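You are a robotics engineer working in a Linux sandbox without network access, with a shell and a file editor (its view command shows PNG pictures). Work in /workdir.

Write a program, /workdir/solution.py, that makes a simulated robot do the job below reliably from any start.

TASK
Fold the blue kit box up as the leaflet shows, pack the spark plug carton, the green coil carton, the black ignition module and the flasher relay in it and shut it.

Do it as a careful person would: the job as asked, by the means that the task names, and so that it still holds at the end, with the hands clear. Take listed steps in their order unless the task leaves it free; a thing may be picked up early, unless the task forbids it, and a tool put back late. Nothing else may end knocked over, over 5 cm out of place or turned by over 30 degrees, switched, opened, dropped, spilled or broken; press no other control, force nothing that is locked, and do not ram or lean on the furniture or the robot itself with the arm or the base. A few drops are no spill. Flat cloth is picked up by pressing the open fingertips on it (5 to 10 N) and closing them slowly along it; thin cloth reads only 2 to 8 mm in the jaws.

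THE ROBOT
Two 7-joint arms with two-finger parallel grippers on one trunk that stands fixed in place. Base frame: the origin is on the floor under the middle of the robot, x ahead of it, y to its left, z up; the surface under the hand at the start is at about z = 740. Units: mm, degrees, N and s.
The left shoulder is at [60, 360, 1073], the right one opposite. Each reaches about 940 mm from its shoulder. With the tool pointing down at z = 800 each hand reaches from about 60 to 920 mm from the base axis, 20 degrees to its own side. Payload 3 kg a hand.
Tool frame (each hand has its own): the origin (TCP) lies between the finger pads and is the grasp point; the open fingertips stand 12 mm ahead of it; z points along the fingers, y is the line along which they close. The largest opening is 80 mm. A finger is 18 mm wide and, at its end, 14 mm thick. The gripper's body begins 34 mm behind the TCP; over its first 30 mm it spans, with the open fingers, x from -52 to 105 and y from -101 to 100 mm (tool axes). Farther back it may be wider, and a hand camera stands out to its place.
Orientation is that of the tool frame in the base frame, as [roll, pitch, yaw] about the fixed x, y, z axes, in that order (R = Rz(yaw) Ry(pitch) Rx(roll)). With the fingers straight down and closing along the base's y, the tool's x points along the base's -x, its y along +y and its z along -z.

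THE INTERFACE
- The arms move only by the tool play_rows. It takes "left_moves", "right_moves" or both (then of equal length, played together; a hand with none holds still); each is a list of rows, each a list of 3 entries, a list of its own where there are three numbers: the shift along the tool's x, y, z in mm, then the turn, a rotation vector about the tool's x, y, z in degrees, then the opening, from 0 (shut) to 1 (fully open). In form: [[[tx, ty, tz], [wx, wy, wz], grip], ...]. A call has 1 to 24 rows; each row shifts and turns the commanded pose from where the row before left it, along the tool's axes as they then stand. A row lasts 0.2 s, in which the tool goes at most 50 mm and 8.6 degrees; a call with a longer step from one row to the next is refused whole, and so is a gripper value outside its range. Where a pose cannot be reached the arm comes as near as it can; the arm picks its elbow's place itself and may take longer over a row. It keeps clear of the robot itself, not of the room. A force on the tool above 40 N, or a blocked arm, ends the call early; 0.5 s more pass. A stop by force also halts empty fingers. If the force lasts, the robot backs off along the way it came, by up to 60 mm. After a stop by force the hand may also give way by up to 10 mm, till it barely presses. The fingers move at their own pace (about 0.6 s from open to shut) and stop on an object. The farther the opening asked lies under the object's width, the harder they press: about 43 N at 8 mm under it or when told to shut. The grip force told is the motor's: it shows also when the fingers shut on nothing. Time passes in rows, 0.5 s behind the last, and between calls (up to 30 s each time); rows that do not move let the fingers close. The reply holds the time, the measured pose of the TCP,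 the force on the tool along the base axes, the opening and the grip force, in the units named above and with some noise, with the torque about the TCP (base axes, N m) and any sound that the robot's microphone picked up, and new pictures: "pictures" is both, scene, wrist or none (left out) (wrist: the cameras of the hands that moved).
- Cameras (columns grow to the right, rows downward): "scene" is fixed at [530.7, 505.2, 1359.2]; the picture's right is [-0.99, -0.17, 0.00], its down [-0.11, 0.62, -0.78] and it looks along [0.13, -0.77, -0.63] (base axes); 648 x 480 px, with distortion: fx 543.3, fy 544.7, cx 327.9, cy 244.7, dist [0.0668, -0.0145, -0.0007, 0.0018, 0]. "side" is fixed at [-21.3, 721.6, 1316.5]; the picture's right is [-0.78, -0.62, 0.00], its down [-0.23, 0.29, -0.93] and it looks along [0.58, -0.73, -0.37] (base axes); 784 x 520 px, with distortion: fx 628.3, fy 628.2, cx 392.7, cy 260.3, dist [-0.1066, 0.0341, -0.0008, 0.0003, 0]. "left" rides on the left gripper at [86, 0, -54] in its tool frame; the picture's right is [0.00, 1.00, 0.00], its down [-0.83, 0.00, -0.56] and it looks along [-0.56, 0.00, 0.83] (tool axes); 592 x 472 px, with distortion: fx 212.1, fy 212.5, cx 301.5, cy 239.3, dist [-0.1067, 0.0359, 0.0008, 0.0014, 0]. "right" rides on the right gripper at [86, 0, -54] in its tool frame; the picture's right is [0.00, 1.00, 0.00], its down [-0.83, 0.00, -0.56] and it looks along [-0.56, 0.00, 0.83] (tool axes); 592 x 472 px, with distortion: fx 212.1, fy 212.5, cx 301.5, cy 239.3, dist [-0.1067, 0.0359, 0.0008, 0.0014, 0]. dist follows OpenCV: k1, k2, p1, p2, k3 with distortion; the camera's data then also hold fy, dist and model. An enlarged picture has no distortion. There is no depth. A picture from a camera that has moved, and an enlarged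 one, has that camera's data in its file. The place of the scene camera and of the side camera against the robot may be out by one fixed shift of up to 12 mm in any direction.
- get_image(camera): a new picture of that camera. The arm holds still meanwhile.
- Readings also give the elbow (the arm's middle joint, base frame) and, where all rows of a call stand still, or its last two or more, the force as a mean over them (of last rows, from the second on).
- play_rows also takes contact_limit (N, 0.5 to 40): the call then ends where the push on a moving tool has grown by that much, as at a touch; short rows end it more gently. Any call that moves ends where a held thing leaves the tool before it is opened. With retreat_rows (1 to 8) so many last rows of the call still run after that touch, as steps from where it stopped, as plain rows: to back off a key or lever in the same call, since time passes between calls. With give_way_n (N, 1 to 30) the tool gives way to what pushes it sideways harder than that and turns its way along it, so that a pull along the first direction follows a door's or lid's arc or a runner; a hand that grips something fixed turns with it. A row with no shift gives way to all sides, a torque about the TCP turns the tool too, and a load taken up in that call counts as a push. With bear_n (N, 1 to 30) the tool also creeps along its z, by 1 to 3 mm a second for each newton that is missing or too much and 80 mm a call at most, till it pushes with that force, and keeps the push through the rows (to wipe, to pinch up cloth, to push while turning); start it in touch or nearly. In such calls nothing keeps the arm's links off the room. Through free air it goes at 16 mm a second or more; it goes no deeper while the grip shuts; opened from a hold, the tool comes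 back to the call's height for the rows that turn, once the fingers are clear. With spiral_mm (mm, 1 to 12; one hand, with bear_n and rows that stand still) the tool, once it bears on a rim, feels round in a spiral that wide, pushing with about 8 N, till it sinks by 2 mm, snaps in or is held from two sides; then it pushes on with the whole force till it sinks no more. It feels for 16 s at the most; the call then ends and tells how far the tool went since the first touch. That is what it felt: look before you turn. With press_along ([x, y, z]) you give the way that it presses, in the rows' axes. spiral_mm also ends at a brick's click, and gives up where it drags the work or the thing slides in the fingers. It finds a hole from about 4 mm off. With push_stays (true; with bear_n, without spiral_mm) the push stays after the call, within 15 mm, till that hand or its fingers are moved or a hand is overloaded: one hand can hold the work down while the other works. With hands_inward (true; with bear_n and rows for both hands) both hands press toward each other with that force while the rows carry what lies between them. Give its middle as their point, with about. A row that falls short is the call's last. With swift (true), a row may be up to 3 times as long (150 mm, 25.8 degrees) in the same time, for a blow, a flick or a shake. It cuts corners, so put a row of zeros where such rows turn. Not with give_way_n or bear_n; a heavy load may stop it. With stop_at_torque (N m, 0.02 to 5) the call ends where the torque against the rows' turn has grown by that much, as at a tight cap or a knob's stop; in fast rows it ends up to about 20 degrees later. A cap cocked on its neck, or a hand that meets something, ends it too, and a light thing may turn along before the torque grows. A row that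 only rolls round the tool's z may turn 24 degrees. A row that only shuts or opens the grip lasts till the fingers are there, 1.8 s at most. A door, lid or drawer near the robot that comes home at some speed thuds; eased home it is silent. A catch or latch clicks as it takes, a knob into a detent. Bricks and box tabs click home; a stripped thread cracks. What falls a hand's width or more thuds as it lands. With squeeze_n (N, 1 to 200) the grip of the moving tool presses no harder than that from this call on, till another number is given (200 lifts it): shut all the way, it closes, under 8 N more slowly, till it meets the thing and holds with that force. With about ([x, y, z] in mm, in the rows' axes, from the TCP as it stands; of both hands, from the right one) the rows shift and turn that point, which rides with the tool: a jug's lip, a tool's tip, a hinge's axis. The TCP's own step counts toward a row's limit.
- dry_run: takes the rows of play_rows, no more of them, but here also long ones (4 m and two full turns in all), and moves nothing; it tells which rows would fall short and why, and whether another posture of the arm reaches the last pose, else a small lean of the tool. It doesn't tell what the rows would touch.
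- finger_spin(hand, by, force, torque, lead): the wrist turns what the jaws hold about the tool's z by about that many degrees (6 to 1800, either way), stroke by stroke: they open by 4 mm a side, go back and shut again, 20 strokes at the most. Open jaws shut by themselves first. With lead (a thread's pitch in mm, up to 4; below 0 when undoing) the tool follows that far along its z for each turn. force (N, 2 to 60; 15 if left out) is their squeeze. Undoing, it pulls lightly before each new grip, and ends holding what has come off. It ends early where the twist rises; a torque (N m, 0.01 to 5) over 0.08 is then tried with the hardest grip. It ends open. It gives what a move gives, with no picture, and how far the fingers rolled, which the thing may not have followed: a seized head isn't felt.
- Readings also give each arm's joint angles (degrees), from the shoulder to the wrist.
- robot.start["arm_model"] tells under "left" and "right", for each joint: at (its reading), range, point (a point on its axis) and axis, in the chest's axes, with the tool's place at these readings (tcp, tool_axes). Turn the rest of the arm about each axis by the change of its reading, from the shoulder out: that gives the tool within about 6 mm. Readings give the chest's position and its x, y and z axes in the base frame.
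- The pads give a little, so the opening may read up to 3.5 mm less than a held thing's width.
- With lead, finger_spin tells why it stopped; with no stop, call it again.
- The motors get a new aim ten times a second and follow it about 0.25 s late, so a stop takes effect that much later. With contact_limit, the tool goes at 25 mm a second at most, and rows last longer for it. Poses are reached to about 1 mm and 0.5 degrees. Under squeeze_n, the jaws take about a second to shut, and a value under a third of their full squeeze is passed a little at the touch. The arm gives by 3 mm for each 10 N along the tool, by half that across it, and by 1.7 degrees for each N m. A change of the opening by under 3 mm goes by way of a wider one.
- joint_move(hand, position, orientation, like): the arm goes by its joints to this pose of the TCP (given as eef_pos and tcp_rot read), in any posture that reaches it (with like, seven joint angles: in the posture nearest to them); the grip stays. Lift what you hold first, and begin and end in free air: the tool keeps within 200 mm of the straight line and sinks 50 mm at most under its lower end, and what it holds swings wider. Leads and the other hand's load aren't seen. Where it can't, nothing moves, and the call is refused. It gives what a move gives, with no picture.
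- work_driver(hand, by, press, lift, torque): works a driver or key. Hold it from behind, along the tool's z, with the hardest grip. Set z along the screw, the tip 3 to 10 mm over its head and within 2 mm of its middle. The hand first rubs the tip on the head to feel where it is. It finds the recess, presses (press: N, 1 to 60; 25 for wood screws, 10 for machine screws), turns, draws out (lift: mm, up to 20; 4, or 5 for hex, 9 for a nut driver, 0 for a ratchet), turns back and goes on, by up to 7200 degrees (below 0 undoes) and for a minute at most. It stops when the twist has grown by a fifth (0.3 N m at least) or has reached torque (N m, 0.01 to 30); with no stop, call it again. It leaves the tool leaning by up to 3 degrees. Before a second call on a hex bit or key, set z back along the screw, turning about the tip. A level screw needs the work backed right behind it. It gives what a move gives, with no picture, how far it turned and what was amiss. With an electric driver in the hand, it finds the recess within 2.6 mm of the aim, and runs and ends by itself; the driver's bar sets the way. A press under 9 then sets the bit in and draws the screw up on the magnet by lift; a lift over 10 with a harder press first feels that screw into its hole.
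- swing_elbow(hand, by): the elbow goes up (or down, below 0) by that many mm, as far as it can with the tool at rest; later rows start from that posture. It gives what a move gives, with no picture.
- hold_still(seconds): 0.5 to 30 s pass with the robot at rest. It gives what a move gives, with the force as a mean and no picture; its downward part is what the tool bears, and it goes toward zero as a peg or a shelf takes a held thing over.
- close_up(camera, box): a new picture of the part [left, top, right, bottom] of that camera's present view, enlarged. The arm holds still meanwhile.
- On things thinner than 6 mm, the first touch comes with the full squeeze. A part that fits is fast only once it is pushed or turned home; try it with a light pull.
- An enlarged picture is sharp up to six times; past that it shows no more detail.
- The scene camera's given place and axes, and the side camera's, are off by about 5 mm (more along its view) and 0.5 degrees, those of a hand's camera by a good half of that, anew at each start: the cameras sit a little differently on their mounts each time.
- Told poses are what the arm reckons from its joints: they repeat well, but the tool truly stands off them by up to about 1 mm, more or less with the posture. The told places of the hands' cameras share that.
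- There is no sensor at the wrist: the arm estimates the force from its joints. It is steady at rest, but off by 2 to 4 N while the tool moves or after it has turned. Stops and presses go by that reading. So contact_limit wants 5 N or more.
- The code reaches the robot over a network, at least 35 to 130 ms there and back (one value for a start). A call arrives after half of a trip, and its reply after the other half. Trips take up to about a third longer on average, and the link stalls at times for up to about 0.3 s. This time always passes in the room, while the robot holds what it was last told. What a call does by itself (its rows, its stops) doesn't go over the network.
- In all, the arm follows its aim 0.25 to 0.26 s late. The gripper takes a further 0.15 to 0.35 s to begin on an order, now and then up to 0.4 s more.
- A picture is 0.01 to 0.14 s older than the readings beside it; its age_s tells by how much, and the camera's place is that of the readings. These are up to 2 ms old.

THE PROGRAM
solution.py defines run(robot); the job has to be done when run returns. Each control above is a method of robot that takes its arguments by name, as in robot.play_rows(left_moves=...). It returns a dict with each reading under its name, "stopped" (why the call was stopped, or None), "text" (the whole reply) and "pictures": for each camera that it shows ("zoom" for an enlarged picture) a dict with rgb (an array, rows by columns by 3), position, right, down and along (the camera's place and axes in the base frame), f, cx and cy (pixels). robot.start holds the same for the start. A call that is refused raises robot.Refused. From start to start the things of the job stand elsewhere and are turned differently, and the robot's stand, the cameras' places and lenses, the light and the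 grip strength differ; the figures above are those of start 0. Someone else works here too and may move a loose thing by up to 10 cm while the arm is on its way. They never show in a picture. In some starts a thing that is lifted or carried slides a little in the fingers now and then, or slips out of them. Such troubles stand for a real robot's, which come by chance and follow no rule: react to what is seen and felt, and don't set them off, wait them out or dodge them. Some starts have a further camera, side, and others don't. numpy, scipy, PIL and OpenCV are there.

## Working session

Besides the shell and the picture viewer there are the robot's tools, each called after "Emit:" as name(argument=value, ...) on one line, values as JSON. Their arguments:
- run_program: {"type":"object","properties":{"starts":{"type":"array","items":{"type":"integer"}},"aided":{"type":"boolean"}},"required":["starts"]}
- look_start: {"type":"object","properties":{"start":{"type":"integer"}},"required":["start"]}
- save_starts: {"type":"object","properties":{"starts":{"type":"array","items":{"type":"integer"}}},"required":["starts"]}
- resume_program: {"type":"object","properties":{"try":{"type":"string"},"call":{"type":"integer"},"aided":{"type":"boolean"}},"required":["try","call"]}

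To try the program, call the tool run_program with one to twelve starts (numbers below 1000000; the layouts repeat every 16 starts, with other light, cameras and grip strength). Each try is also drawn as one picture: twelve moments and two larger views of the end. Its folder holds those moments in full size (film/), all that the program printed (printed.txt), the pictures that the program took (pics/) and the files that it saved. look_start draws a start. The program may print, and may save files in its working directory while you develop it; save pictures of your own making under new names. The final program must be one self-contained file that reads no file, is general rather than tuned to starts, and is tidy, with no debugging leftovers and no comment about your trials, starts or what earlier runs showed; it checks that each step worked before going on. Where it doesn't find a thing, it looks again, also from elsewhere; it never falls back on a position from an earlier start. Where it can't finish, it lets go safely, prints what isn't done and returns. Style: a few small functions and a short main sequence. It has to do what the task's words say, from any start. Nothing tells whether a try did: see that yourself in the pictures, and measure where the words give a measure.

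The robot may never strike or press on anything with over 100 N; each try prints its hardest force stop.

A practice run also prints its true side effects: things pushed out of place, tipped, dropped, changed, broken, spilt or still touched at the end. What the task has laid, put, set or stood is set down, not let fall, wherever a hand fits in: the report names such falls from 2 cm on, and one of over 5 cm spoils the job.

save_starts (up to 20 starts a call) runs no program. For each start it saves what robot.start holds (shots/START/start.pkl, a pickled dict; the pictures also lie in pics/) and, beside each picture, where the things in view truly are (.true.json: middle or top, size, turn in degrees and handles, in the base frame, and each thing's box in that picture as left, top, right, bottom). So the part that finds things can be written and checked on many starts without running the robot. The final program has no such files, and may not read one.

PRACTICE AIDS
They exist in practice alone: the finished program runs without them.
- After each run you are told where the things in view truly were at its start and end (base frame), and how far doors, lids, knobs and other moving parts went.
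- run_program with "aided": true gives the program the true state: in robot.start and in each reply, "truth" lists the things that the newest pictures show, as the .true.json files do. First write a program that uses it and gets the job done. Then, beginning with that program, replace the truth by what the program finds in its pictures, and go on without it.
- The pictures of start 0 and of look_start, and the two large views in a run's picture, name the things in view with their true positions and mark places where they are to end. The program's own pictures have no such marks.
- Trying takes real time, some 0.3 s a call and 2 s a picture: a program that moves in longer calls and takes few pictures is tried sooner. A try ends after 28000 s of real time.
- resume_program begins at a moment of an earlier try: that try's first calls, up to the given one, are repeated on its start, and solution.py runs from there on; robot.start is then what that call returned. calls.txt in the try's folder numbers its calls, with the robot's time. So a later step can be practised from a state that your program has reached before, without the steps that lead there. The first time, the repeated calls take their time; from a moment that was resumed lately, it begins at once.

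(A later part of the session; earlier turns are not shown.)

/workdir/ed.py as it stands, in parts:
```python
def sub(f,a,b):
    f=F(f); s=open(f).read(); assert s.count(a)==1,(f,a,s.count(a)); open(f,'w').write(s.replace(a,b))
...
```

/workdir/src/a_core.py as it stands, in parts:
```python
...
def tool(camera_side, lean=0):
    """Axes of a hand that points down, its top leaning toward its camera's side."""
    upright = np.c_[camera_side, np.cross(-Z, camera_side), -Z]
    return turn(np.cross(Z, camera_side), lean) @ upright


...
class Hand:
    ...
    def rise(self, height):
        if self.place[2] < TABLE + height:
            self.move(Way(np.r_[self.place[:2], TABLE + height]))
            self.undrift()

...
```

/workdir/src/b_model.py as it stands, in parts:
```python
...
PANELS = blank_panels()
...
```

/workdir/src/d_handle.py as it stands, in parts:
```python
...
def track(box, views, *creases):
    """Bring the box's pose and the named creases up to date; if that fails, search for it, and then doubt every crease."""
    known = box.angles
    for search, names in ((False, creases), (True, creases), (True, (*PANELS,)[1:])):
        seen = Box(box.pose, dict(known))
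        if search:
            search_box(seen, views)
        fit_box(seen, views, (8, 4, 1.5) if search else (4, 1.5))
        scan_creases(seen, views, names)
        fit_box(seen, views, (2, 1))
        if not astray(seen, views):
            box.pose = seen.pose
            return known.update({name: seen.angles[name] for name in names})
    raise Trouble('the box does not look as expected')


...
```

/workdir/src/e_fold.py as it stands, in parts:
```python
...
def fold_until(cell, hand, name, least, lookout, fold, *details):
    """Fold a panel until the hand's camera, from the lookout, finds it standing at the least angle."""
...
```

```bash
cd /workdir && cat src/e_fold.py src/f_main.py
```

```text
# ---------------------------------------------------------------- folding

FROM_BACK, FROM_FRONT = tool(Y, 22), tool(-Y, 22)  # leaning apart keeps the two forearms clear of each other


def hold(box, hand, point, axes, force):
    """Press the box down with open fingers, so that it stays put while the other hand works."""
    touch = box.at(point, axes, (9, 0, TIP), JAW, 5)
    hand.travel(touch)
    hand.move(Way(touch.place + 15 * Z), touch)
    hand.press(force)


def leading_edge(axes, out):
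    """The lower edge of the shut fingers' end that faces against the direction out, in tool axes."""
    corners = np.array([(x, y, TIP) for x in (-9, 9) for y in (-14, 14)])
    for direction in (out, Z):
        along = corners @ axes.T @ direction
        corners = corners[along < along.min() + 0.1]
    return corners.mean(0)


def fingertip(box, name, offset, axes):
    """A maker of waypoints for the fingers' leading edge, given as (outward, upward) from a panel's crease."""
    panel = PANELS[name]
    contact = leading_edge(axes, panel.out)
    return lambda outward, upward, step=40: box.at((panel.hinge + outward) * panel.out + upward * Z + offset, axes, contact, 0, step)


def prise(hand, tip, length, arc):
    """Press the fingertips against the edge of a flat panel and take it up along an arc."""
    hand.travel(tip(length + 7, 62), 75)
    hand.move(tip(length + 7, 20), tip(length + 6, 4, 8), tip(length + 6, -1.5, 2), tip(length - 6, -1.5, 2.5), Way(), squeeze_n=200)
    hand.move(*[tip(*point, 4) for point in arc])
    hand.move(tip(length + 4, arc[-1][1], 12))


def fold_up(cell, name, offset, lifting, pushing, end, seconds):
    """Fold a panel that lies on the table, and hold it bent past its goal, since the card springs back."""
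    box, hand, panel = cell.box, cell.right, PANELS[name]
    length = max(np.dot(panel.outline, panel.out[:2])) - panel.hinge
    tip = fingertip(box, name, offset, pushing)
    if box.angles[name] < 14:
        prise(hand, fingertip(box, name, offset, lifting), length, [polar(length - 6, angle) for angle in range(0, 53, 4)])
    else:
        hand.travel(tip(length + 6, 62), 75)
    under = [tip(u + 0.5, max(5, v - 8), 6) for u, v in (polar(length - 2, angle) for angle in range(14, 90, 6))]
    over = [tip(*polar(length - 11, angle) + polar(CARD / 2, angle - 90) + (0, CARD / 2)) for angle in np.linspace(92, end, 10)]
    hand.move(tip(length + 6, 6, 12), *under, *over)
    if seconds:
        cell.robot.hold_still(seconds=seconds)
    hand.move(*over[::-2], tip(30, length - 7), tip(30, 62))


def pinch_ear(cell, name):
    """Pinch a front ear and swing it far into the tray; pushed, it would tip its side over and jam."""
    box, hand, sign = cell.box, cell.left, SIDES[name.split()[0]]

    def pinch(angle, gap=0):
        spin = turn(Z, -sign * angle)
        return box.at((86.5 * sign, -72, 36) - 45 * spin @ Y, spin @ tool(-Y), gap=gap, step=20)
    start = box.angles[name]
    hand.travel(pinch(start, 40), 85)
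    hand.move(pinch(start, 40))
    hand.grip(0, squeeze=20)
    hand.move(*map(pinch, np.linspace(start, 154, 22)))
    cell.robot.hold_still(seconds=8)
    hand.move(*map(pinch, np.linspace(154, 88, 10)))
    hand.grip(24)


def push_ear(cell, name):
    """Push a back ear round the end of its side, far into the tray."""
    hand, panel, outside = cell.right, PANELS[name], SIDES[name.split()[0]] * X

    def tip(angle, above=0, step=10):
        (cos, sin), crease = polar(1, angle), 86 * outside + panel.hinge * panel.out + (36 + above) * Z
        along, normal = cos * panel.out - sin * outside, cos * outside + sin * panel.out
        return cell.box.at(crease + 44 * along + normal * (CARD / 2 + np.abs(normal) @ (14, 9, 0)), FROM_BACK, gap=0, step=step)
    hand.travel(tip(-32), 85)
    hand.move(tip(-32, step=20), *[tip(angle) for angle in np.linspace(-20, 154, 17)])
    cell.robot.hold_still(seconds=12)
    hand.move(tip(130), tip(105), tip(80), tip(80, 35, 20))


def fold_until(cell, hand, name, least, lookout, fold, *details):
    """Fold a panel until the hand's camera, from the lookout, finds it standing at the least angle."""
    box = cell.box
    watched = [name] + [child for child, panel in PANELS.items() if panel.parent == name]
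    for tries_left in (2, 1, 0):
        look(box, hand, box.at(*lookout), *watched)
        if box.angles[name] >= least:
            return
        if tries_left:
            fold(cell, name, *details)
            box.angles[name] = least + 8
    raise Trouble(f'the {name} does not stand')


def fold_side(cell, name):
    """The tray is alike at both ends, so this also works on a blank that lies the wrong way round."""
    facing = -np.sign(cell.box.axes()[0, 0])
    axes = tool(facing * Y, 22)
    if cell.box.angles[name] < 80:
        hold(cell.box, cell.left, facing * (9 * X - 108 * Y), tool(facing * X), 27)
        fold_until(cell, cell.right, name, 80, ((0, 120 * facing, 130), axes), fold_up, 54 * facing * Y, axes, axes, 159, 15)


def fold_sides(cell):
    first, second = sorted(SIDES, key=lambda end: cell.box.point(SIDES[end] * X)[0])
    fold_side(cell, f'{first} side')
    survey(cell)
    square_up(cell)
    fold_side(cell, f'{second} side')


def fold_front_ears(cell):
    hold(cell.box, cell.right, (0, 178, 0), FROM_BACK, 25)
    for end in SIDES:
        fold_until(cell, cell.left, f'{end} front ear', 75, ((0, -60, 110), FROM_FRONT), pinch_ear)


def roll_point(wall, roll, reach):
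    """(outward, upward) of a point on the inner wall, with the front wall and the roll beyond it at these angles."""
    return polar(52, wall) + polar(reach, wall + roll)


def roll_front(box, hand):
    """One finger raises the front wall and rolls the inner wall over the ears; then the jaws draw the two together."""
    def finger(outward, upward, step=6, gap=30, tilt=0):
        spin = turn(X, tilt)
        return box.at((-12, -74.5, 0) + spin @ (0, -outward, upward), spin @ tool(X), (0, -gap / 2 - 14, TIP), gap, step)
    raising = (15, 0), (17, 14), (22, 28), (30, 30), (40, 30), (50, 30), (60, 30)
    rolling = (70, 30), (80, 30), (90, 30), (90, 50), (90, 70), (90, 90)
    if box.angles['wall top'] + box.angles['inner wall'] < 75:
        hand.travel(finger(118, 70), 85)
        hand.move(finger(115, 12, 40), *[finger(*roll_point(wall, roll, 54) - (0, 12)) for wall, roll in raising],
                  *[finger(*roll_point(wall, roll, 40) + (0, (roll - 30) / 15)) for wall, roll in rolling])
    else:  # rolled before and sprung back: the jaws straddle it and rock it upright
        hand.travel(finger(-52, 85, gap=46, tilt=40), 110)
        hand.move(finger(-52, 85, 40, 46, 40), *[finger(-52, 46, 6, 46, tilt) for tilt in (40, 30, 20, 10)], finger(-57, 46, 3, 46))
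    hand.move(finger(-41, 40, 1.5), finger(-41, 26, 4))
    for gap in (24, 18, 13, 8, 4):
        with suppress(Slip):
            hand.move(finger(-12.5 - gap, 26, 4, gap), *[Way()] * 4, squeeze_n=200)


def seat_tabs(box, hand):
    """Pinch the double wall ever lower until its tabs stand over their slots, then press them in with the palm."""
    for height in (26, 19, 11):
        hand.grip(20)
        hand.undrift()
        hand.move(box.at((-12, -70.5, height), tool(X), step=4))
        with suppress(Slip):
            hand.grip(0)
    with suppress(Slip):
        hand.grip(0, squeeze=4)
        hand.press(20)
    hand.move(Way(hand.place + 20 * Z, gap=20, step=5), squeeze_n=200)


def fold_front(cell):
    box, hand = cell.box, cell.left
    creases, lookout = ('front wall', 'wall top', 'inner wall'), ((0, -130, 130), FROM_FRONT)
    hold(box, cell.right, (61, 113, 0), tool(X), 25)
    look(box, hand, box.at(*lookout), *creases)
    folded = sum(box.angles[name] for name in creases)
    if folded < 20:
        arc = [roll_point(*angles, 50.5) for angles in ((1, 6), (3, 14), (7, 20), (12, 22), (20, 22), (28, 20), (36, 18), (44, 16))]
        prise(hand, fingertip(box, 'front wall', -12 * X, tool(-Y, -4)), 108.5, arc)
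    if folded < 245:
        roll_front(box, hand)
    else:
        hand.travel(box.at((-12, -70.5, 26), tool(X), gap=20), 85)
    box.angles.update(dict.fromkeys(creases, 90))
    for _ in range(3):
        if hand.clicks < 2:
            seat_tabs(box, hand)
    withdraw(cell)
    look(box, hand, box.at(*lookout), *creases)
    if hand.clicks < 2 or box.angles['front wall'] < 80:
        raise Trouble('the tabs have not clicked into their slots')


def hold_front_wall(cell):
    hold(cell.box, cell.left, (0, -72.5, 54), tool(-Y, 30), 12)


def fold_back_ears(cell):
    hold_front_wall(cell)
    for end in SIDES:
        fold_until(cell, cell.right, f'{end} back ear', 80, ((0, 80, 110), FROM_BACK), push_ear)


def fold_wings_and_flap(cell):
    """The flap is only creased lightly: its spring against the front wall is what keeps the lid shut."""
    lookout = (0, 260, 110), FROM_BACK
    hold(cell.box, cell.left, (0, 139, 0), FROM_FRONT, 25)
    for end in SIDES:
        fold_until(cell, cell.right, f'{end} wing', 85, lookout, fold_up, 241 * Y, FROM_BACK, FROM_BACK, 156, 12)
    fold_until(cell, cell.right, 'flap', 34, lookout, fold_up, 0, tool(Y), tool(Y, 8), 92, 0)


def lid_point(wall, lid, reach):
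    """A point on the lid's middle line, with the back wall and the lid at these angles."""
    return np.r_[0, (74.5, CARD / 2) + polar(52.5, wall) + polar(reach, wall + lid)]


def fold_back_wall(cell):
    """Swing the lid up by its flap, which bends the back wall's crease and leaves the lid's own straight."""
    box, hand = cell.box, cell.right

    def pinch(wall, flap, gap=0, reach=35):
        point = lid_point(wall, 0, 142) + np.r_[0, polar(reach, wall + flap)]
        return box.at(point, turn(X, wall + flap - 90) @ tool(X), 0 * Z, gap, 10)
    hold_front_wall(cell)
    start = box.angles['back wall']
    hand.travel(pinch(start, 68, 52, 105))
    hand.move(pinch(start, 68, 52))
    hand.grip(0, squeeze=20)
    hand.move(*[pinch(wall, 68 - wall / 2) for wall in np.linspace(start, 90, 10)])
    cell.robot.hold_still(seconds=10)
    hand.move(*[pinch(wall, 45) for wall in (75, 65, 55, 45)])
    hand.grip(48)
    hand.move(pinch(45, 45, 48, 75))
    box.angles['back wall'] = 35
    look(box, hand, box.at((30, 220, 245), tool(X)), 'back wall', 'lid', 'flap')
    if box.angles['back wall'] < 25:
        raise Trouble('the back wall is not creased')


# ---------------------------------------------------------------- packing and shutting

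def pack(cell):
    for _ in range(14):
        if cell.loose():
            relocate(cell, cell.loose()[0], packing=True)
    cell.left.travel(cell.box.at((0, -10, 170), tool(-Y, -10)))
    view = View(cell.left)
    for part in cell.parts:
        if part in cell.loose() or view.mean(view.maps['any'], part.corners(part.pose)) < 0.35:
            part.pose = None
            raise Trouble(f'the {part.name} is not in the box')


def on_lid(box, wall, lid, reach=92, step=8):
    """The waypoint at which the shut fingers touch the lid's outer face."""
    axes, normal = tool(Y, 28), np.r_[0, polar(1, wall + lid - 90)]
    return box.at(lid_point(wall, lid, reach) + normal * (CARD / 2 + 9 * abs(normal @ axes[:, 0])), axes, gap=0, step=step)


def on_flap(box, lid, direction, reach, step=6):
    """The waypoint that puts the open fingers' ends in this direction from the flap's crease."""
    return box.at(lid_point(90, lid, 142) + np.r_[0, polar(reach, direction)], tool(-Y, 42), (-9, 0, TIP), JAW, step)


def raise_lid(cell):
    """Push the back wall upright before the lid's crease bends, so that the wings pass over the ears."""
    box, hand = cell.box, cell.right
    stages = (24, 0, 141), (35, 0, 139), (48, 0, 137), (62, 0, 135), (75, 0, 132), (85, 0, 128), (88, 0, 96), (90, 15, 95), (90, 30, 94)
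    hold_front_wall(cell)
    hand.travel(on_lid(box, 22, 0, 168), 200)
    hand.move(on_lid(box, 22, 0, 168, 40), *[on_lid(box, *stage) for stage in stages], squeeze_n=200)


def shut_lid(cell):
    """The right hand lowers the lid while the left, stroking up the flap, tucks it in behind the front wall."""
    box, left, right = cell.box, cell.left, cell.right
    if box.angles['lid'] < 25:
        raise_lid(cell)
    else:
        right.travel(on_lid(box, 88, 12), 210)
        right.move(on_lid(box, 88, 12, step=20), on_lid(box, 90, 30))
    left.travel(on_flap(box, 60, 205, 110), 85)
    left.move(on_flap(box, 60, 205, 110, 40))
    right.move(on_lid(box, 90, 45, 93), on_lid(box, 90, 60))
    start = 139 + min(box.angles['flap'], 44)
    stroke = (start, 34), (200, 30), (222, 28.5), (237, 27), (252, 26)
    left.move(on_flap(box, 60, start, 70, 40), *[on_flap(box, 60, *point) for point in stroke])
    for lid in range(62, 75, 3):
        play({left: [on_flap(box, lid, 165 + 1.5 * lid, 36 - lid / 6, 9)], right: [on_lid(box, 90, lid)]})
    left.move(on_flap(box, 74, 235, 27), on_flap(box, 60, 205, 110, 40))
    right.move(*[on_lid(box, 90, lid, step=3) for lid in (80, 85, 90)])
    cell.robot.hold_still(seconds=15)
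    box.angles.update(dict.fromkeys(('back wall', 'lid', 'flap'), 88))
    right.rise(170)
    cell.robot.hold_still(seconds=8)
    look(box, right, box.at((170, 0, 130), tool(X, 15)), 'back wall', 'lid', 'flap')
    if box.angles['back wall'] + box.angles['lid'] < 174:
        raise Trouble('the lid has sprung open')


# ---------------------------------------------------------------- the job

STEPS = {'sliding the blank into reach': slide_blank, 'calibrating the cameras': calibrate, 'folding the sides': fold_sides,
         'folding the front ears': fold_front_ears, 'locking the front wall': fold_front, 'folding the back ears': fold_back_ears,
         'folding the wings and the flap': fold_wings_and_flap, 'raising the back wall': fold_back_wall,
         'packing the parts': pack, 'shutting the lid': shut_lid}


def let_go(cell):
    """Set down what a hand holds, and lift both hands clear."""
    for hand in cell.hands:
        with suppress(Trouble, cell.robot.Refused):
            if hand.laden and hand.read('width') > 10:
                hand.move(Way(np.r_[hand.place[:2], TABLE + TIP + 3], step=4), contact_limit=6)
            if hand.gap < 10:
                hand.grip(min(JAW, hand.read('width') + 8))
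            hand.laden = False
            hand.move(Way(hand.place + 60 * Z, step=10))


def attempt(cell, step):
    """Look the table over and do a step; after trouble, let go and begin it again."""
    for tries_left in (3, 2, 1, 0):
        try:
            survey(cell)
            if cell.box.angles['far side'] > 70 and cell.box.angles['back wall'] < 15:
                square_up(cell)
            return step(cell)
        except (Trouble, cell.robot.Refused):
            let_go(cell)
            if not tries_left:
                raise


def run(robot):
    cell = Cell(robot)
    for done, step in enumerate(STEPS.values()):
        try:
            attempt(cell, step)
        except (Trouble, robot.Refused) as trouble:
            print(f'Stopped: {trouble}. Not done: {", ".join(list(STEPS)[done:])}.')
            break
    with suppress(Trouble, robot.Refused):
        withdraw(cell)
```

```bash
cd /workdir && cat src/dev.py mk mx ls_ lf ed.py; ls runs | tail -20
```

```text
# ======== dev harness
import pickle, builtins, os, time, traceback
np.set_printoptions(precision=1,suppress=True,linewidth=250)
def print(*a):
    with open('log.txt','a') as f: builtins.print(*a,file=f)
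SHORT={n:''.join(w[0] for w in n.split()).upper() if ' ' in n else n for n in PANELS}; SHORT.update({'far wing':'FWG','near wing':'NWG'})
class Spy:
    def __init__(s,r): s.r=r; s.start={'arm_model':AM,**r.start}; s.Refused=r.Refused; s.T={}; s.fresh={}; s.n=0; s.t=r.start['t']; s.pics=[]; s.verbose=False; s.note(r.start)
    def note(s,r):
        tr=r.get('truth') or []
        if isinstance(tr,dict): tr=tr.get('things',tr)
        for t in tr:
            n=t['name'].replace('blue kit box ','').replace('right ','near ').replace('left ','far ').replace('lid ','').replace('black ','').replace('green ',''); s.T[n]=s.fresh[n]=t
    def __getattr__(s,k):
        def call(**kw):
            s.n+=1
            try: r=getattr(s.r,k)(**kw)
            except s.Refused as e: print('    REFUSED #%d'%s.n,k,str(e)[:200]); raise
            if k=='get_image': s.note(r); s.pics.append((s.n,kw['camera'],r['pictures'][kw['camera']]))
            elif k!='dry_run':
                s.t=r['t']; s.fresh={}
                ex=[l[:150] for l in r['text'].split('\n') if not l.startswith(('t:','left_','right_','chest','left joints','right joints','stops so'))]
                hs=[h for h in ('left','right') if h+'_moves' in kw]
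                F=max([np.linalg.norm(r[h+'_ft_force']) for h in hs]+[0])
                if r['stopped'] and 'contact_limit' not in kw or [e for e in ex if 'push stays' not in e and 'bear' not in e and 'as was asked' not in e] or (F>13 and 'bear_n' not in kw) or s.verbose: print('    #%d t=%.0f'%(s.n,s.t),r['stopped'] and r['stopped'][:50],ex[:3],*['%s %s F%s w%.1f'%(h[0],np.array(r[h+'_eef_pos']),np.array(r[h+'_ft_force']),r[h+'_width']) for h in hs])
                g=gap_between(r['left_joint angles'],r['right_joint angles']); door=r['right_elbow'][1]+412
                with open('arms.txt','a') as f: builtins.print(s.n,'%.0f %s'%g,'door %.0f'%door,k[0],*[np.int32(r[h+k]) for h in ('left_','right_') for k in ('eef_pos','elbow','joint angles')],file=f)
                if g[0]<15 or door<15: print('    CLOSE #%d %.0f %s door %.0f'%(s.n,*g,door))
            return r
        return call
def spy(name,after):
    f=globals()[name]
    def g(*a,**k):
        try: r=f(*a,**k)
        except Trouble: after(None,*a,**k); raise
        after(r,*a,**k); return r
    globals()[name]=g
def dump(kind,views,**k):
    pickle.dump(dict(kind=kind,pics=[(v.hand.name,v.picture,v.hand.mount,v.hand.gains) for v in views],T=dict(SPY.T),fresh=set(SPY.fresh),room=CELL.room and tuple(CELL.room),**k),open('d%04d_%s.pkl'%(SPY.n,kind),'wb'))
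_track=track
def track(box,views,*creases):
    dump('box',views,pose=box.pose,angles=dict(box.angles),creases=creases)
    try: _track(box,views,*creases)
    finally:
        t=SPY.fresh.get('blue kit box'); e=t and np.r_[box.pose[:2]-t['centre'][:2],wrap(box.pose[2]-t['yaw'])]
        print('  #%d t=%.0f box'%(SPY.n,SPY.t),''.join(v.hand.name[0] for v in views),box.pose,'err',e,' '.join('%s=%.0f%s'%(SHORT[n],a,'/%.0f'%SPY.fresh[n]['now'] if n in SPY.fresh else '') for n,a in box.angles.items() if abs(a)>3 or n in SPY.fresh and abs(SPY.fresh[n]['now'])>3))
_fp=find_parts
def find_parts(c,views,wanted):
    dump('parts',views,parts=[(p.pose,p.shape) for p in c.parts],wanted=[p.name for p in wanted])
    F=_fp(c,views,wanted); o=['NOT:'+p.name.split()[0] for p in wanted if p not in F and len(views)>1]
    for p in F:
        t=SPY.fresh.get(p.name); o.append('%s%s%s%s'%(p.name.split()[0],np.int32(p.pose),'*'*p.shapes.index(p.shape),'e'+str(np.int32(np.round(np.r_[p.pose[:2]-t['centre'][:2],wrap(p.pose[2]-t['yaw'],p.shape[3])]))) if t else ''))
    print('  #%d parts'%SPY.n,' '.join(' '.join(o).split()).replace('[ ','[')); return F
spy('fit_mount',lambda r,h,b,v:(dump('mount',v,pose=b.pose),print('  mount',h.name,np.round(h.mount,2).tolist(),b.pose,SPY.T.get('blue kit box',{}).get('centre'),SPY.T.get('blue kit box',{}).get('yaw'))))
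spy('pick',lambda r,c,h,p,square:print('  #%d pick'%SPY.n,p.name,h.name,h.place,'roll %.0f lean %.0f'%(h.roll(h.axes),-np.degrees(np.arcsin(h.axes[2,0]))),'w',h.read('width')))
spy('put',lambda r,c,h,p,w:print('  #%d put'%SPY.n,p.name,w and w.place))
spy('find_room',lambda r,v:print('  room',r and np.array(r)))
def state(c): return dict(box=(c.box.pose,c.box.angles),parts=[(p.pose,p.shape) for p in c.parts],room=c.room and tuple(c.room),hands=[(h.mount,h.gains,h.clicks) for h in c.hands])
def load(c,f):
    S=pickle.load(open(f,'rb')); c.box=Box(*S['box']); c.box.angles.setdefault('floor',0); c.room=Room(*S['room'])
    for p,q in zip(c.parts,S['parts']): p.pose,p.shape=q
    for h,q in zip(c.hands,S['hands']): h.mount,h.gains,h.clicks=q
_ud=Hand.undrift
def ud(h):
    e=h.place-h.read('eef_pos'); _ud(h)
    if abs(e).max()>2: print('    drift #%d'%SPY.n,h.name[0],e)
Hand.undrift=ud
_lg=let_go
def let_go(c):
    import sys
    print('  TROUBLE #%d'%SPY.n,str(sys.exc_info()[1])[:150],[(f.name,f.lineno) for f in traceback.extract_tb(sys.exc_info()[2])][1:5]); _lg(c)
def run(robot):
    global SPY,CELL
    SPY=Spy(robot); SPY.Refused=robot.Refused; CELL=c=Cell(SPY); t0=time.time()
    try:
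        if RESUME: load(c,RESUME)
        for i,step in list(enumerate(STEPS.values()))[FIRST:LAST]:
            print('STEP',i,step.__name__,'#%d t=%.0f real %.0f'%(SPY.n,SPY.t,time.time()-t0)); pickle.dump(state(c),open('state%d.pkl'%i,'wb'))
            SPY.verbose=i in VERBOSE
            def once(c):
                try: step(c)
                except Trouble as e: raise RuntimeError(e)
            attempt(c,step if TRIES>1 else once)
        print('END #%d t=%.0f real %.0f'%(SPY.n,SPY.t,time.time()-t0)); pickle.dump(state(c),open('state%d.pkl'%(i+1),'wb'))
        withdraw(c)
    except Exception as e: print('#%d'%SPY.n,''.join(traceback.format_exception(e.__context__ or e))[-500:]); SPY.get_image(camera='scene')
#!/bin/bash
# mk FIRST LAST [resume_state] [tries] [verbose]
cd /workdir; cat src/[a-f]_*.py src/arms.py src/dev.py > solution.py
echo "FIRST,LAST,RESUME,TRIES,VERBOSE=${1:-0},${2:-99},'${3:+/workdir/runs/$3/state$1.pkl}',${4:-1},[$5]" >> solution.py; python3 -c "import solution"
#!/bin/bash
# mx experiment_file : builds solution.py with an experiment (defines exp(c))
cd /workdir; cat src/[a-f]_*.py src/arms.py src/dev.py xlib.py $1 > solution.py
cat >> solution.py <<'F'
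def run(robot):
    global SPY,CELL
    SPY=Spy(robot); CELL=c=Cell(SPY)
    try: exp(c)
    except Exception: print(traceback.format_exc()[-700:])
F
python3 -c "import solution"
#!/bin/bash
# short summary of last run(s): troubles and last box line
n=${1:-$(ls /workdir/runs|tail -1|cut -c1-3)}; for d in /workdir/runs/${n}_*; do echo "== ${d##*/}" $(grep STEP $d/log.txt | awk '{printf "%s:%s ",$2,$4}') $(grep END $d/log.txt) clicks $(grep -o click $d/log.txt | wc -l) picks $(grep -c ' pick ' $d/log.txt); grep -E 'TROUBLE|REFUSED|Error|CLOSE #[0-9]+ (-|[0-7] )|door (-|[0-9]$)' $d/log.txt | sed -E 's/stopped in row [0-9]+//; s/the force on the tool passed its limit at//; s/\(the readings are from after the stop\)//; s/; the commanded pose is now the me[a-z ]*//; s/, [0-9]+\)//g; s/[(\x27]//g' | cut -c1-170; grep ' box ' $d/log.txt | tail -1 | grep -oE '(BW|lid|flap|NWG|FWG)=[^ ]*' | tr '\n' ' '; echo; done
#!/bin/bash
# lf RUNDIR FROM_REGEX NLINES [width]
grep -vE 'drift| parts |CLOSE #[0-9]+ 1[0-9]' /workdir/runs/$1/log.txt | awk "/$2/,0" | head -$3 | sed -E "s/ +/ /g; s/\[ /[/g; s/ (NS|FS|NFE|FFE|FW|WT|IW)=(8[5-9]|9[0-6])(\/(8[5-9]|9[0-6]))?\b//g; s/stopped in row [0-9]+ \([a-z ]*\): the force on the to[a-z]* //; s/the force on the tool passed its limit at//; s/\(the readings are from after the stop\)//; s/; the commanded pose is now the me[a-z ]*//" | cut -c1-${4:-190}
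def sub(f,a,b):
    f=F(f); s=open(f).read(); assert s.count(a)==1,(f,a,s.count(a)); open(f,'w').write(s.replace(a,b))
def between(f,a,z,b):
    f=F(f); s=open(f).read(); i=s.index(a); j=s.index(z,i) if z else len(s); open(f,'w').write(s[:i]+b+s[j:])
def F(f):
    import glob
    return glob.glob('/workdir/src/%s_*.py'%f)[0] if len(f)==1 else '/workdir/src/'+f
075_start9
076_start9
077_start9
078_start9
079_start0
079_start1
079_start2
079_start5
080_start5
081_start5
082_start5
083_start5
084_start10
084_start12
084_start14
084_start15
084_start3
084_start4
084_start6
084_start7
```

```bash
cd /workdir && python3 - <<'E'
from ed import *
sub('e',"(0, -72.5, 54), tool(-Y, 30), 12)","(0, -78, 53), tool(-Y, 30), 12)")
sub('e',"""        fold_until(cell, cell.right, name, 80, ((0, 120 * facing, 130), axes), fold_up, 54 * facing * Y, axes, axes, 159, 15)""",
"""        lookout = 70 * PANELS[name].out + (0, 120 * facing, 130), axes
        fold_until(cell, cell.right, name, 80, lookout, fold_up, 54 * facing * Y, axes, axes, 159, 15)""")
sub('d','''    """Bring the box's pose and the named creases up to date; if that fails, search for it, and then doubt every crease."""
    known = box.angles
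    for search, names in ((False, creases), (True, creases), (True, (*PANELS,)[1:])):
''','''    """Bring the box's pose and the named creases up to date.

    If that fails and there are views from both sides, search for the box, and at last doubt every crease.
    """
    known, fallbacks = box.angles, [(True, creases), (True, [*PANELS][1:])] if len(views) > 1 else []
    for search, names in [(False, creases), *fallbacks]:
''')
sub('e',"""    box.angles.update(dict.fromkeys(creases, 90))
    for _ in range(3):""","""    box.angles.update(dict.fromkeys(creases, 90))
    cell.right.rise(40)
    for _ in range(3):""")
E
./lf 084_start12 'STEP 9' 40; ls runs/084_start12 | tail -30; tail -3 runs/084_start12/calls.txt | cut -c1-200; cat t6.py; cat xlib.py
```

```text
STEP 9 shut_lid #789 t=1180 real 1023
 #794 t=1185 box lr [602.2 -100.8 178.9] err [1.2 -1.8 -0.1] BW=31/31 lid=8/-1 flap=40/45 NBE=89 NWG=93/92 FBE=91 FWG=92/91
 #838 t=1272 box r [602.2 -100.8 178.9] err [-1.8 -173.8 -0.1] BW=88/30 lid=88 flap=88 NBE=89/91 NWG=93/92 FBE=91/89 FWG=92
 TROUBLE #838 the box does not look as expected [('shut_lid', 1162), ('look', 579), ('track', 1274), ('track', 573)]
 #859 t=1303 box lr [609.2 70.5 179. ] err [5.2 -2.5 -0. ] BW=88 lid=88 flap=88/38 NBE=89/91 NWG=93/92 FBE=91 FWG=92
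 #881 t=1338 None [] l [610.1 143.2 825.8] F[2.1 1.2 -2.3] w79.9 r [611.9 70.9 848.9] F[-4.4 -5.7 16.1] w0.0
 #882 t=1338 None [] l [610.2 144.4 819.4] F[0.9 2. -1.5] w79.9 r [612.7 71. 847.9] F[-6.6 -9.1 20.8] w0.0
 #883 t=1340 None [] l [610.7 144.4 811.9] F[1.5 2.3 -2. ] w79.9 r [613.3 72.7 846.3] F[-4.4 -9.3 26.5] w0.0
 #885 t=1344 None [] r [611.2 86.8 828. ] F[-5.5 9.6 31.6] w0.0
 #898 t=1380 box r [602.9 77.8 179.6] err [-0.1 0.8 0.6] lid=80 flap=96/42 NBE=89/92 NWG=93/92 FBE=91 FWG=92
 TROUBLE #898 the lid has sprung open [('shut_lid', 1164)]
 #916 t=1406 box lr [603.8 75.2 179.7] err [0.8 -1.8 0.7] FW=81/90 BW=17 lid=60 flap=46/42 NBE=89/92 NWG=83/92 FBE=92 FWG=92
 #937 t=1452 None [] l [604.3 147.1 831.9] F[1.8 2.7 -0.9] w79.9 r [605.3 76.1 850.5] F[-5.9 -4.6 11.3] w0.0
 #938 t=1452 None [] l [604. 148.2 825.4] F[2.1 2.6 -1.5] w79.9 r [605.9 76.9 848.9] F[-3.5 -5. 14.6] w0.0
 #942 t=1458 None [] r [604.3 91.8 827.1] F[-6. 10.6 31.4] w0.0
 #955 t=1494 box r [601.1 80.1 180. ] err [-0.9 2.1 -0. ] FW=81/90 lid=81 flap=97/39 NBE=89/91 NWG=83/92 FBE=92 FWG=92
 TROUBLE #955 the lid has sprung open [('shut_lid', 1164)]
 #975 t=1520 box lr [602.5 76.6 180.1] err [0.5 -1.4 0.1] FW=81/90 BW=18 lid=61 flap=43/39 NBE=2/91 NWG=96/92 FBE=93 FWG=92
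 #1001 t=1573 None [] r [604.2 93.1 827.7] F[-5.6 8.9 33.6] w0.0
 #1014 t=1609 box r [600.6 81.8 180.7] err [-0.4 0.8 0.7] FW=81/90 BW=98 lid=83 flap=56/40 NBE=2/92 NWG=96/92 FBE=93 FWG=92
END #1014 t=1609 real 1379
d0785_parts.pkl
d0794_box.pkl
d0794_parts.pkl
d0838_box.pkl
d0859_box.pkl
d0859_parts.pkl
d0898_box.pkl
d0916_box.pkl
d0916_parts.pkl
d0955_box.pkl
d0975_box.pkl
d0975_parts.pkl
d1014_box.pkl
film
film.png
log.txt
pics
printed.txt
solution.py
state0.pkl
state1.pkl
state10.pkl
state2.pkl
state3.pkl
state4.pkl
state5.pkl
state6.pkl
state7.pkl
state8.pkl
state9.pkl
1031 1630.4 s joint_move
1032 1631.5 s play_rows
1033 1632.6 s joint_move
exec(open('off.py').read())
ims=[]
for f in sys.argv[1:]:
    D=loadd(f)
    A={k:(D['T'][k]['now'] if k in D['T'] else D['angles'][k]) for k in PANELS}
    b=Box(D['tp'],A); c=Box(D['pose'],dict(D['angles']))
    with suppress(Trouble): track(c,D['V'],*D['creases'])
    print({k:(round(c.angles[k]),round(A[k])) for k in A if abs(A[k]-c.angles[k])>4},c.pose-b.pose)
    for v in D['V']: ims+=[overlay(v,b,s=1),overlay(v,c,s=1)]
save(ims,2)
def tp(c,cams=('right',)):
    for k in cams: SPY.get_image(camera=k)
    t=SPY.T['blue kit box']; return np.r_[t['centre'][:2],t['yaw']%360]
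def rep(c,h,tag,cams=('left','right')):
    p=tp(c,cams); print(tag,'#%d'%SPY.n,'d',(h.read('eef_pos')-h.place)@c.box.axes(),'F',h.read('ft_force')@c.box.axes(),'w',h.read('width'),p,' '.join('%s=%.0f'%(SHORT[n],SPY.fresh[n]['now']) for n in PANELS if n in SPY.fresh and abs(SPY.fresh[n]['now'])>3))
```

```bash
cd /workdir && cat off.py && python3 t6.py runs/084_start12/d0898_box.pkl runs/084_start12/d0916_box.pkl
```

```text
import sys,glob,pickle,time,types
src=''.join(open(f).read() for f in sorted(glob.glob('/workdir/src/[a-e]_*.py')))
exec(compile(src,'all','exec'))
np.set_printoptions(precision=2,suppress=True,linewidth=200)
def mkview(pic,name='left',mount=None,hand=None):
    h=hand or types.SimpleNamespace(name=name,mount=np.zeros(6) if mount is None else mount)
    h.robot=types.SimpleNamespace(get_image=lambda camera:{'pictures':{camera:pic}})
    return View(h)
def tdict(*trs):
    T={}
    for tr in trs:
        if isinstance(tr,dict): tr=tr.get('things',tr)
        for t in tr: T[t['name'].replace('blue kit box ','').replace('right ','near ').replace('left ','far ').replace('lid ','').replace('black ','').replace('green ','')]=t
    return T
def overlay(v,box=None,parts=(),s=1):
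    im=cv2.resize(v.picture['rgb'],None,fx=s,fy=s,interpolation=cv2.INTER_CUBIC)
    if box is not None:
        P=box.rims(v.eye)
        for q,d in zip(v.project(P),v.edge_distance(P)):
            if abs(q).max()<2000: cv2.circle(im,tuple(np.int32(((q+.5)*s-.5)*16)),14,(0,255,0) if abs(d)<1 else (255,0,0) if d<0 else (255,255,0),-1,cv2.LINE_AA,4)
    for p in parts:
        if p.pose is not None: cv2.polylines(im,[cv2.convexHull(np.int32(np.clip((v.project(p.corners(p.pose))+.5)*s-.5,-3000,3000)*16))],True,(255,0,255),1,cv2.LINE_AA,4)
    return im
def save(ims,cols,f='pics/a.png'):
    ims=list(ims)+[ims[0]*0]*(-len(ims)%cols)
    cv2.imwrite(f,np.vstack([np.hstack(ims[i:i+cols]) for i in range(0,len(ims),cols)])[...,::-1])
def loadd(f):
    D=pickle.load(open(f,'rb')); H={}
    for n,p,m,g in D['pics']: H.setdefault(n,types.SimpleNamespace(name=n,mount=m,gains=g))
    D['V']=[mkview(p,hand=H[n]) for n,p,m,g in D['pics']]
    t=D['T']['blue kit box']; D['tp']=np.r_[t['centre'][:2],t['yaw']%360]; D['room']=D['room'] and Room(*D['room'])
    return D
{'back wall': (0, 30), 'lid': (80, -1), 'flap': (97, 42)} [-0.08  0.77  0.56]
{'back wall': (0, 30), 'lid': (80, -1), 'flap': (96, 42)} [-0.08  0.76  0.55]
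```

View /workdir/pics/a.png

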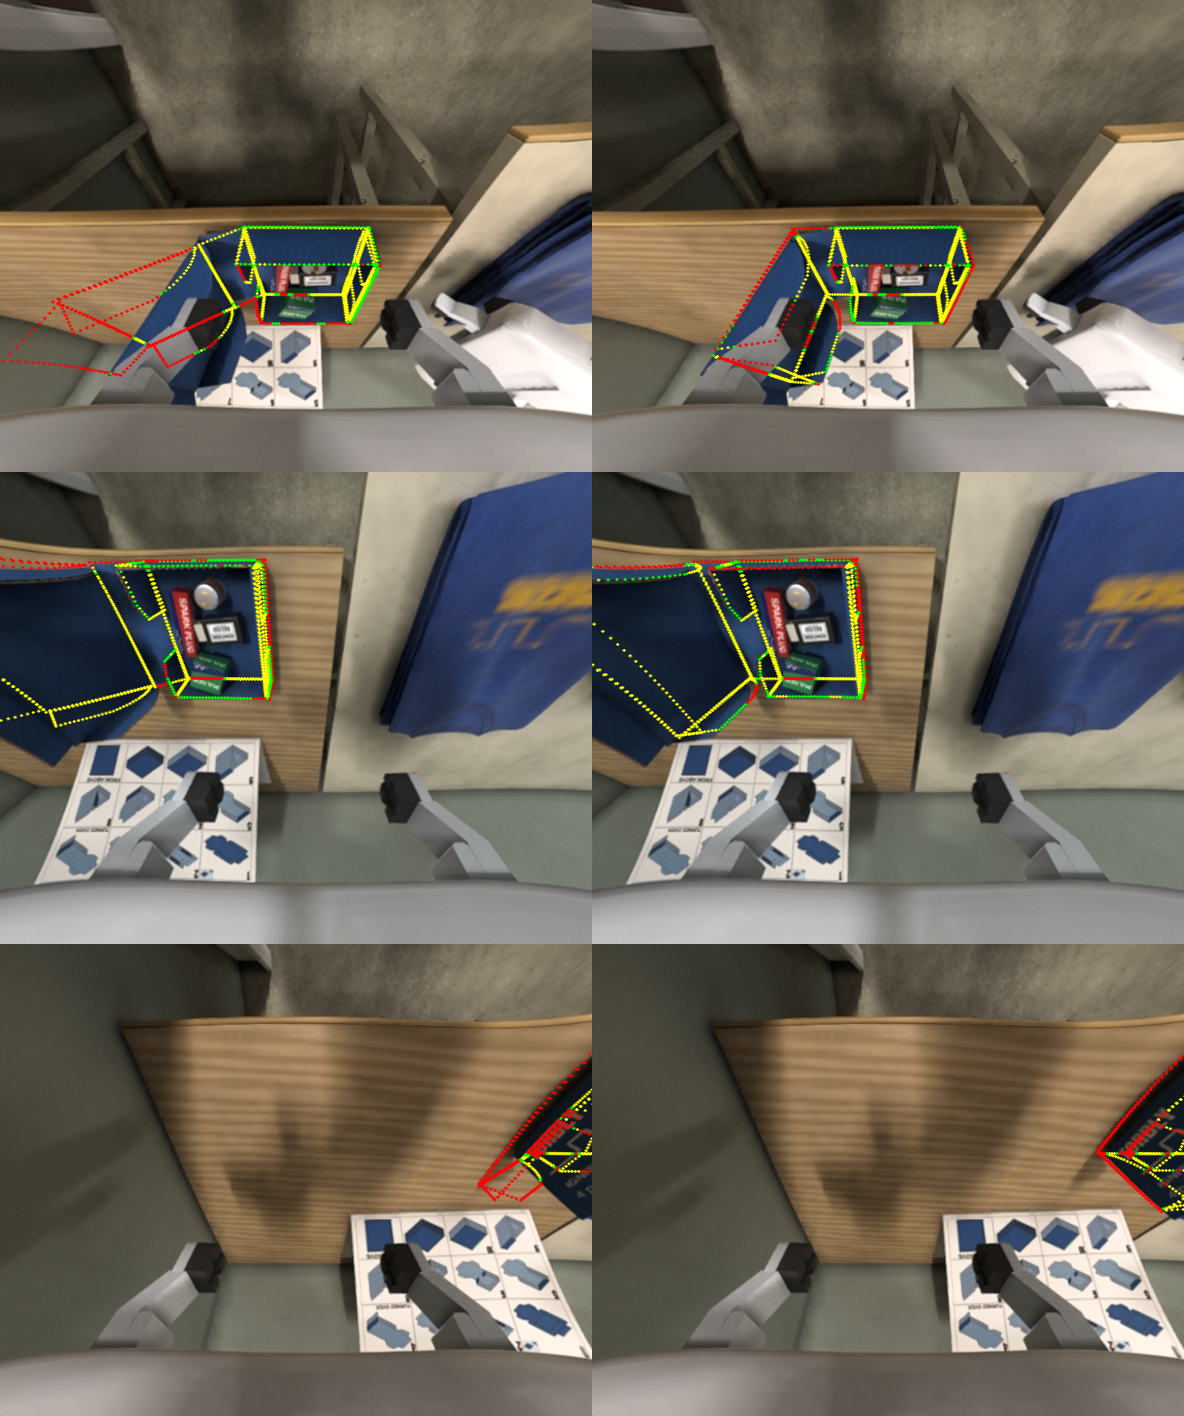

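```bash
cd /workdir && for d in runs/084_* runs/079_*; do awk '/STEP 4/,/STEP 5/' $d/log.txt | grep ' box l ' | tail -1 | grep -oE 'err \[[^]]*\]|FW=[0-9/]*' | tr '\n' ' '; awk '/STEP 9/,0' $d/log.txt | grep ' box lr ' | head -1 | grep -oE 'err \[[^]]*\]'; echo; done | grep .
```

```text
err [ 0. -1.  0.] FW=87/90 err [-0.2 -0.5 -0.1]
err [-0.5 -1.5  0.5] FW=88/90 err [ 1.2 -1.8 -0.1]
err [-0.8 -0.7 -0.2] FW=87/90 err [ 1.2 -1.1 -0.7]
err [-0.6 -0.2  0.5] FW=87/90 
err [-0.7 -1.3 -0.2] FW=87/90 err [-0.1 -1.6 -0.3]
err [-1.2 -0.7 -0. ] FW=45/49 
err [ 0.1 -1.5 -0. ] FW=88/90 
err [-1.8 -0.1  0.9] FW=88/90 err [ 0.9 -2.3 -0.6]
err [-0.3  0.2 -0. ] FW=45/47 
```

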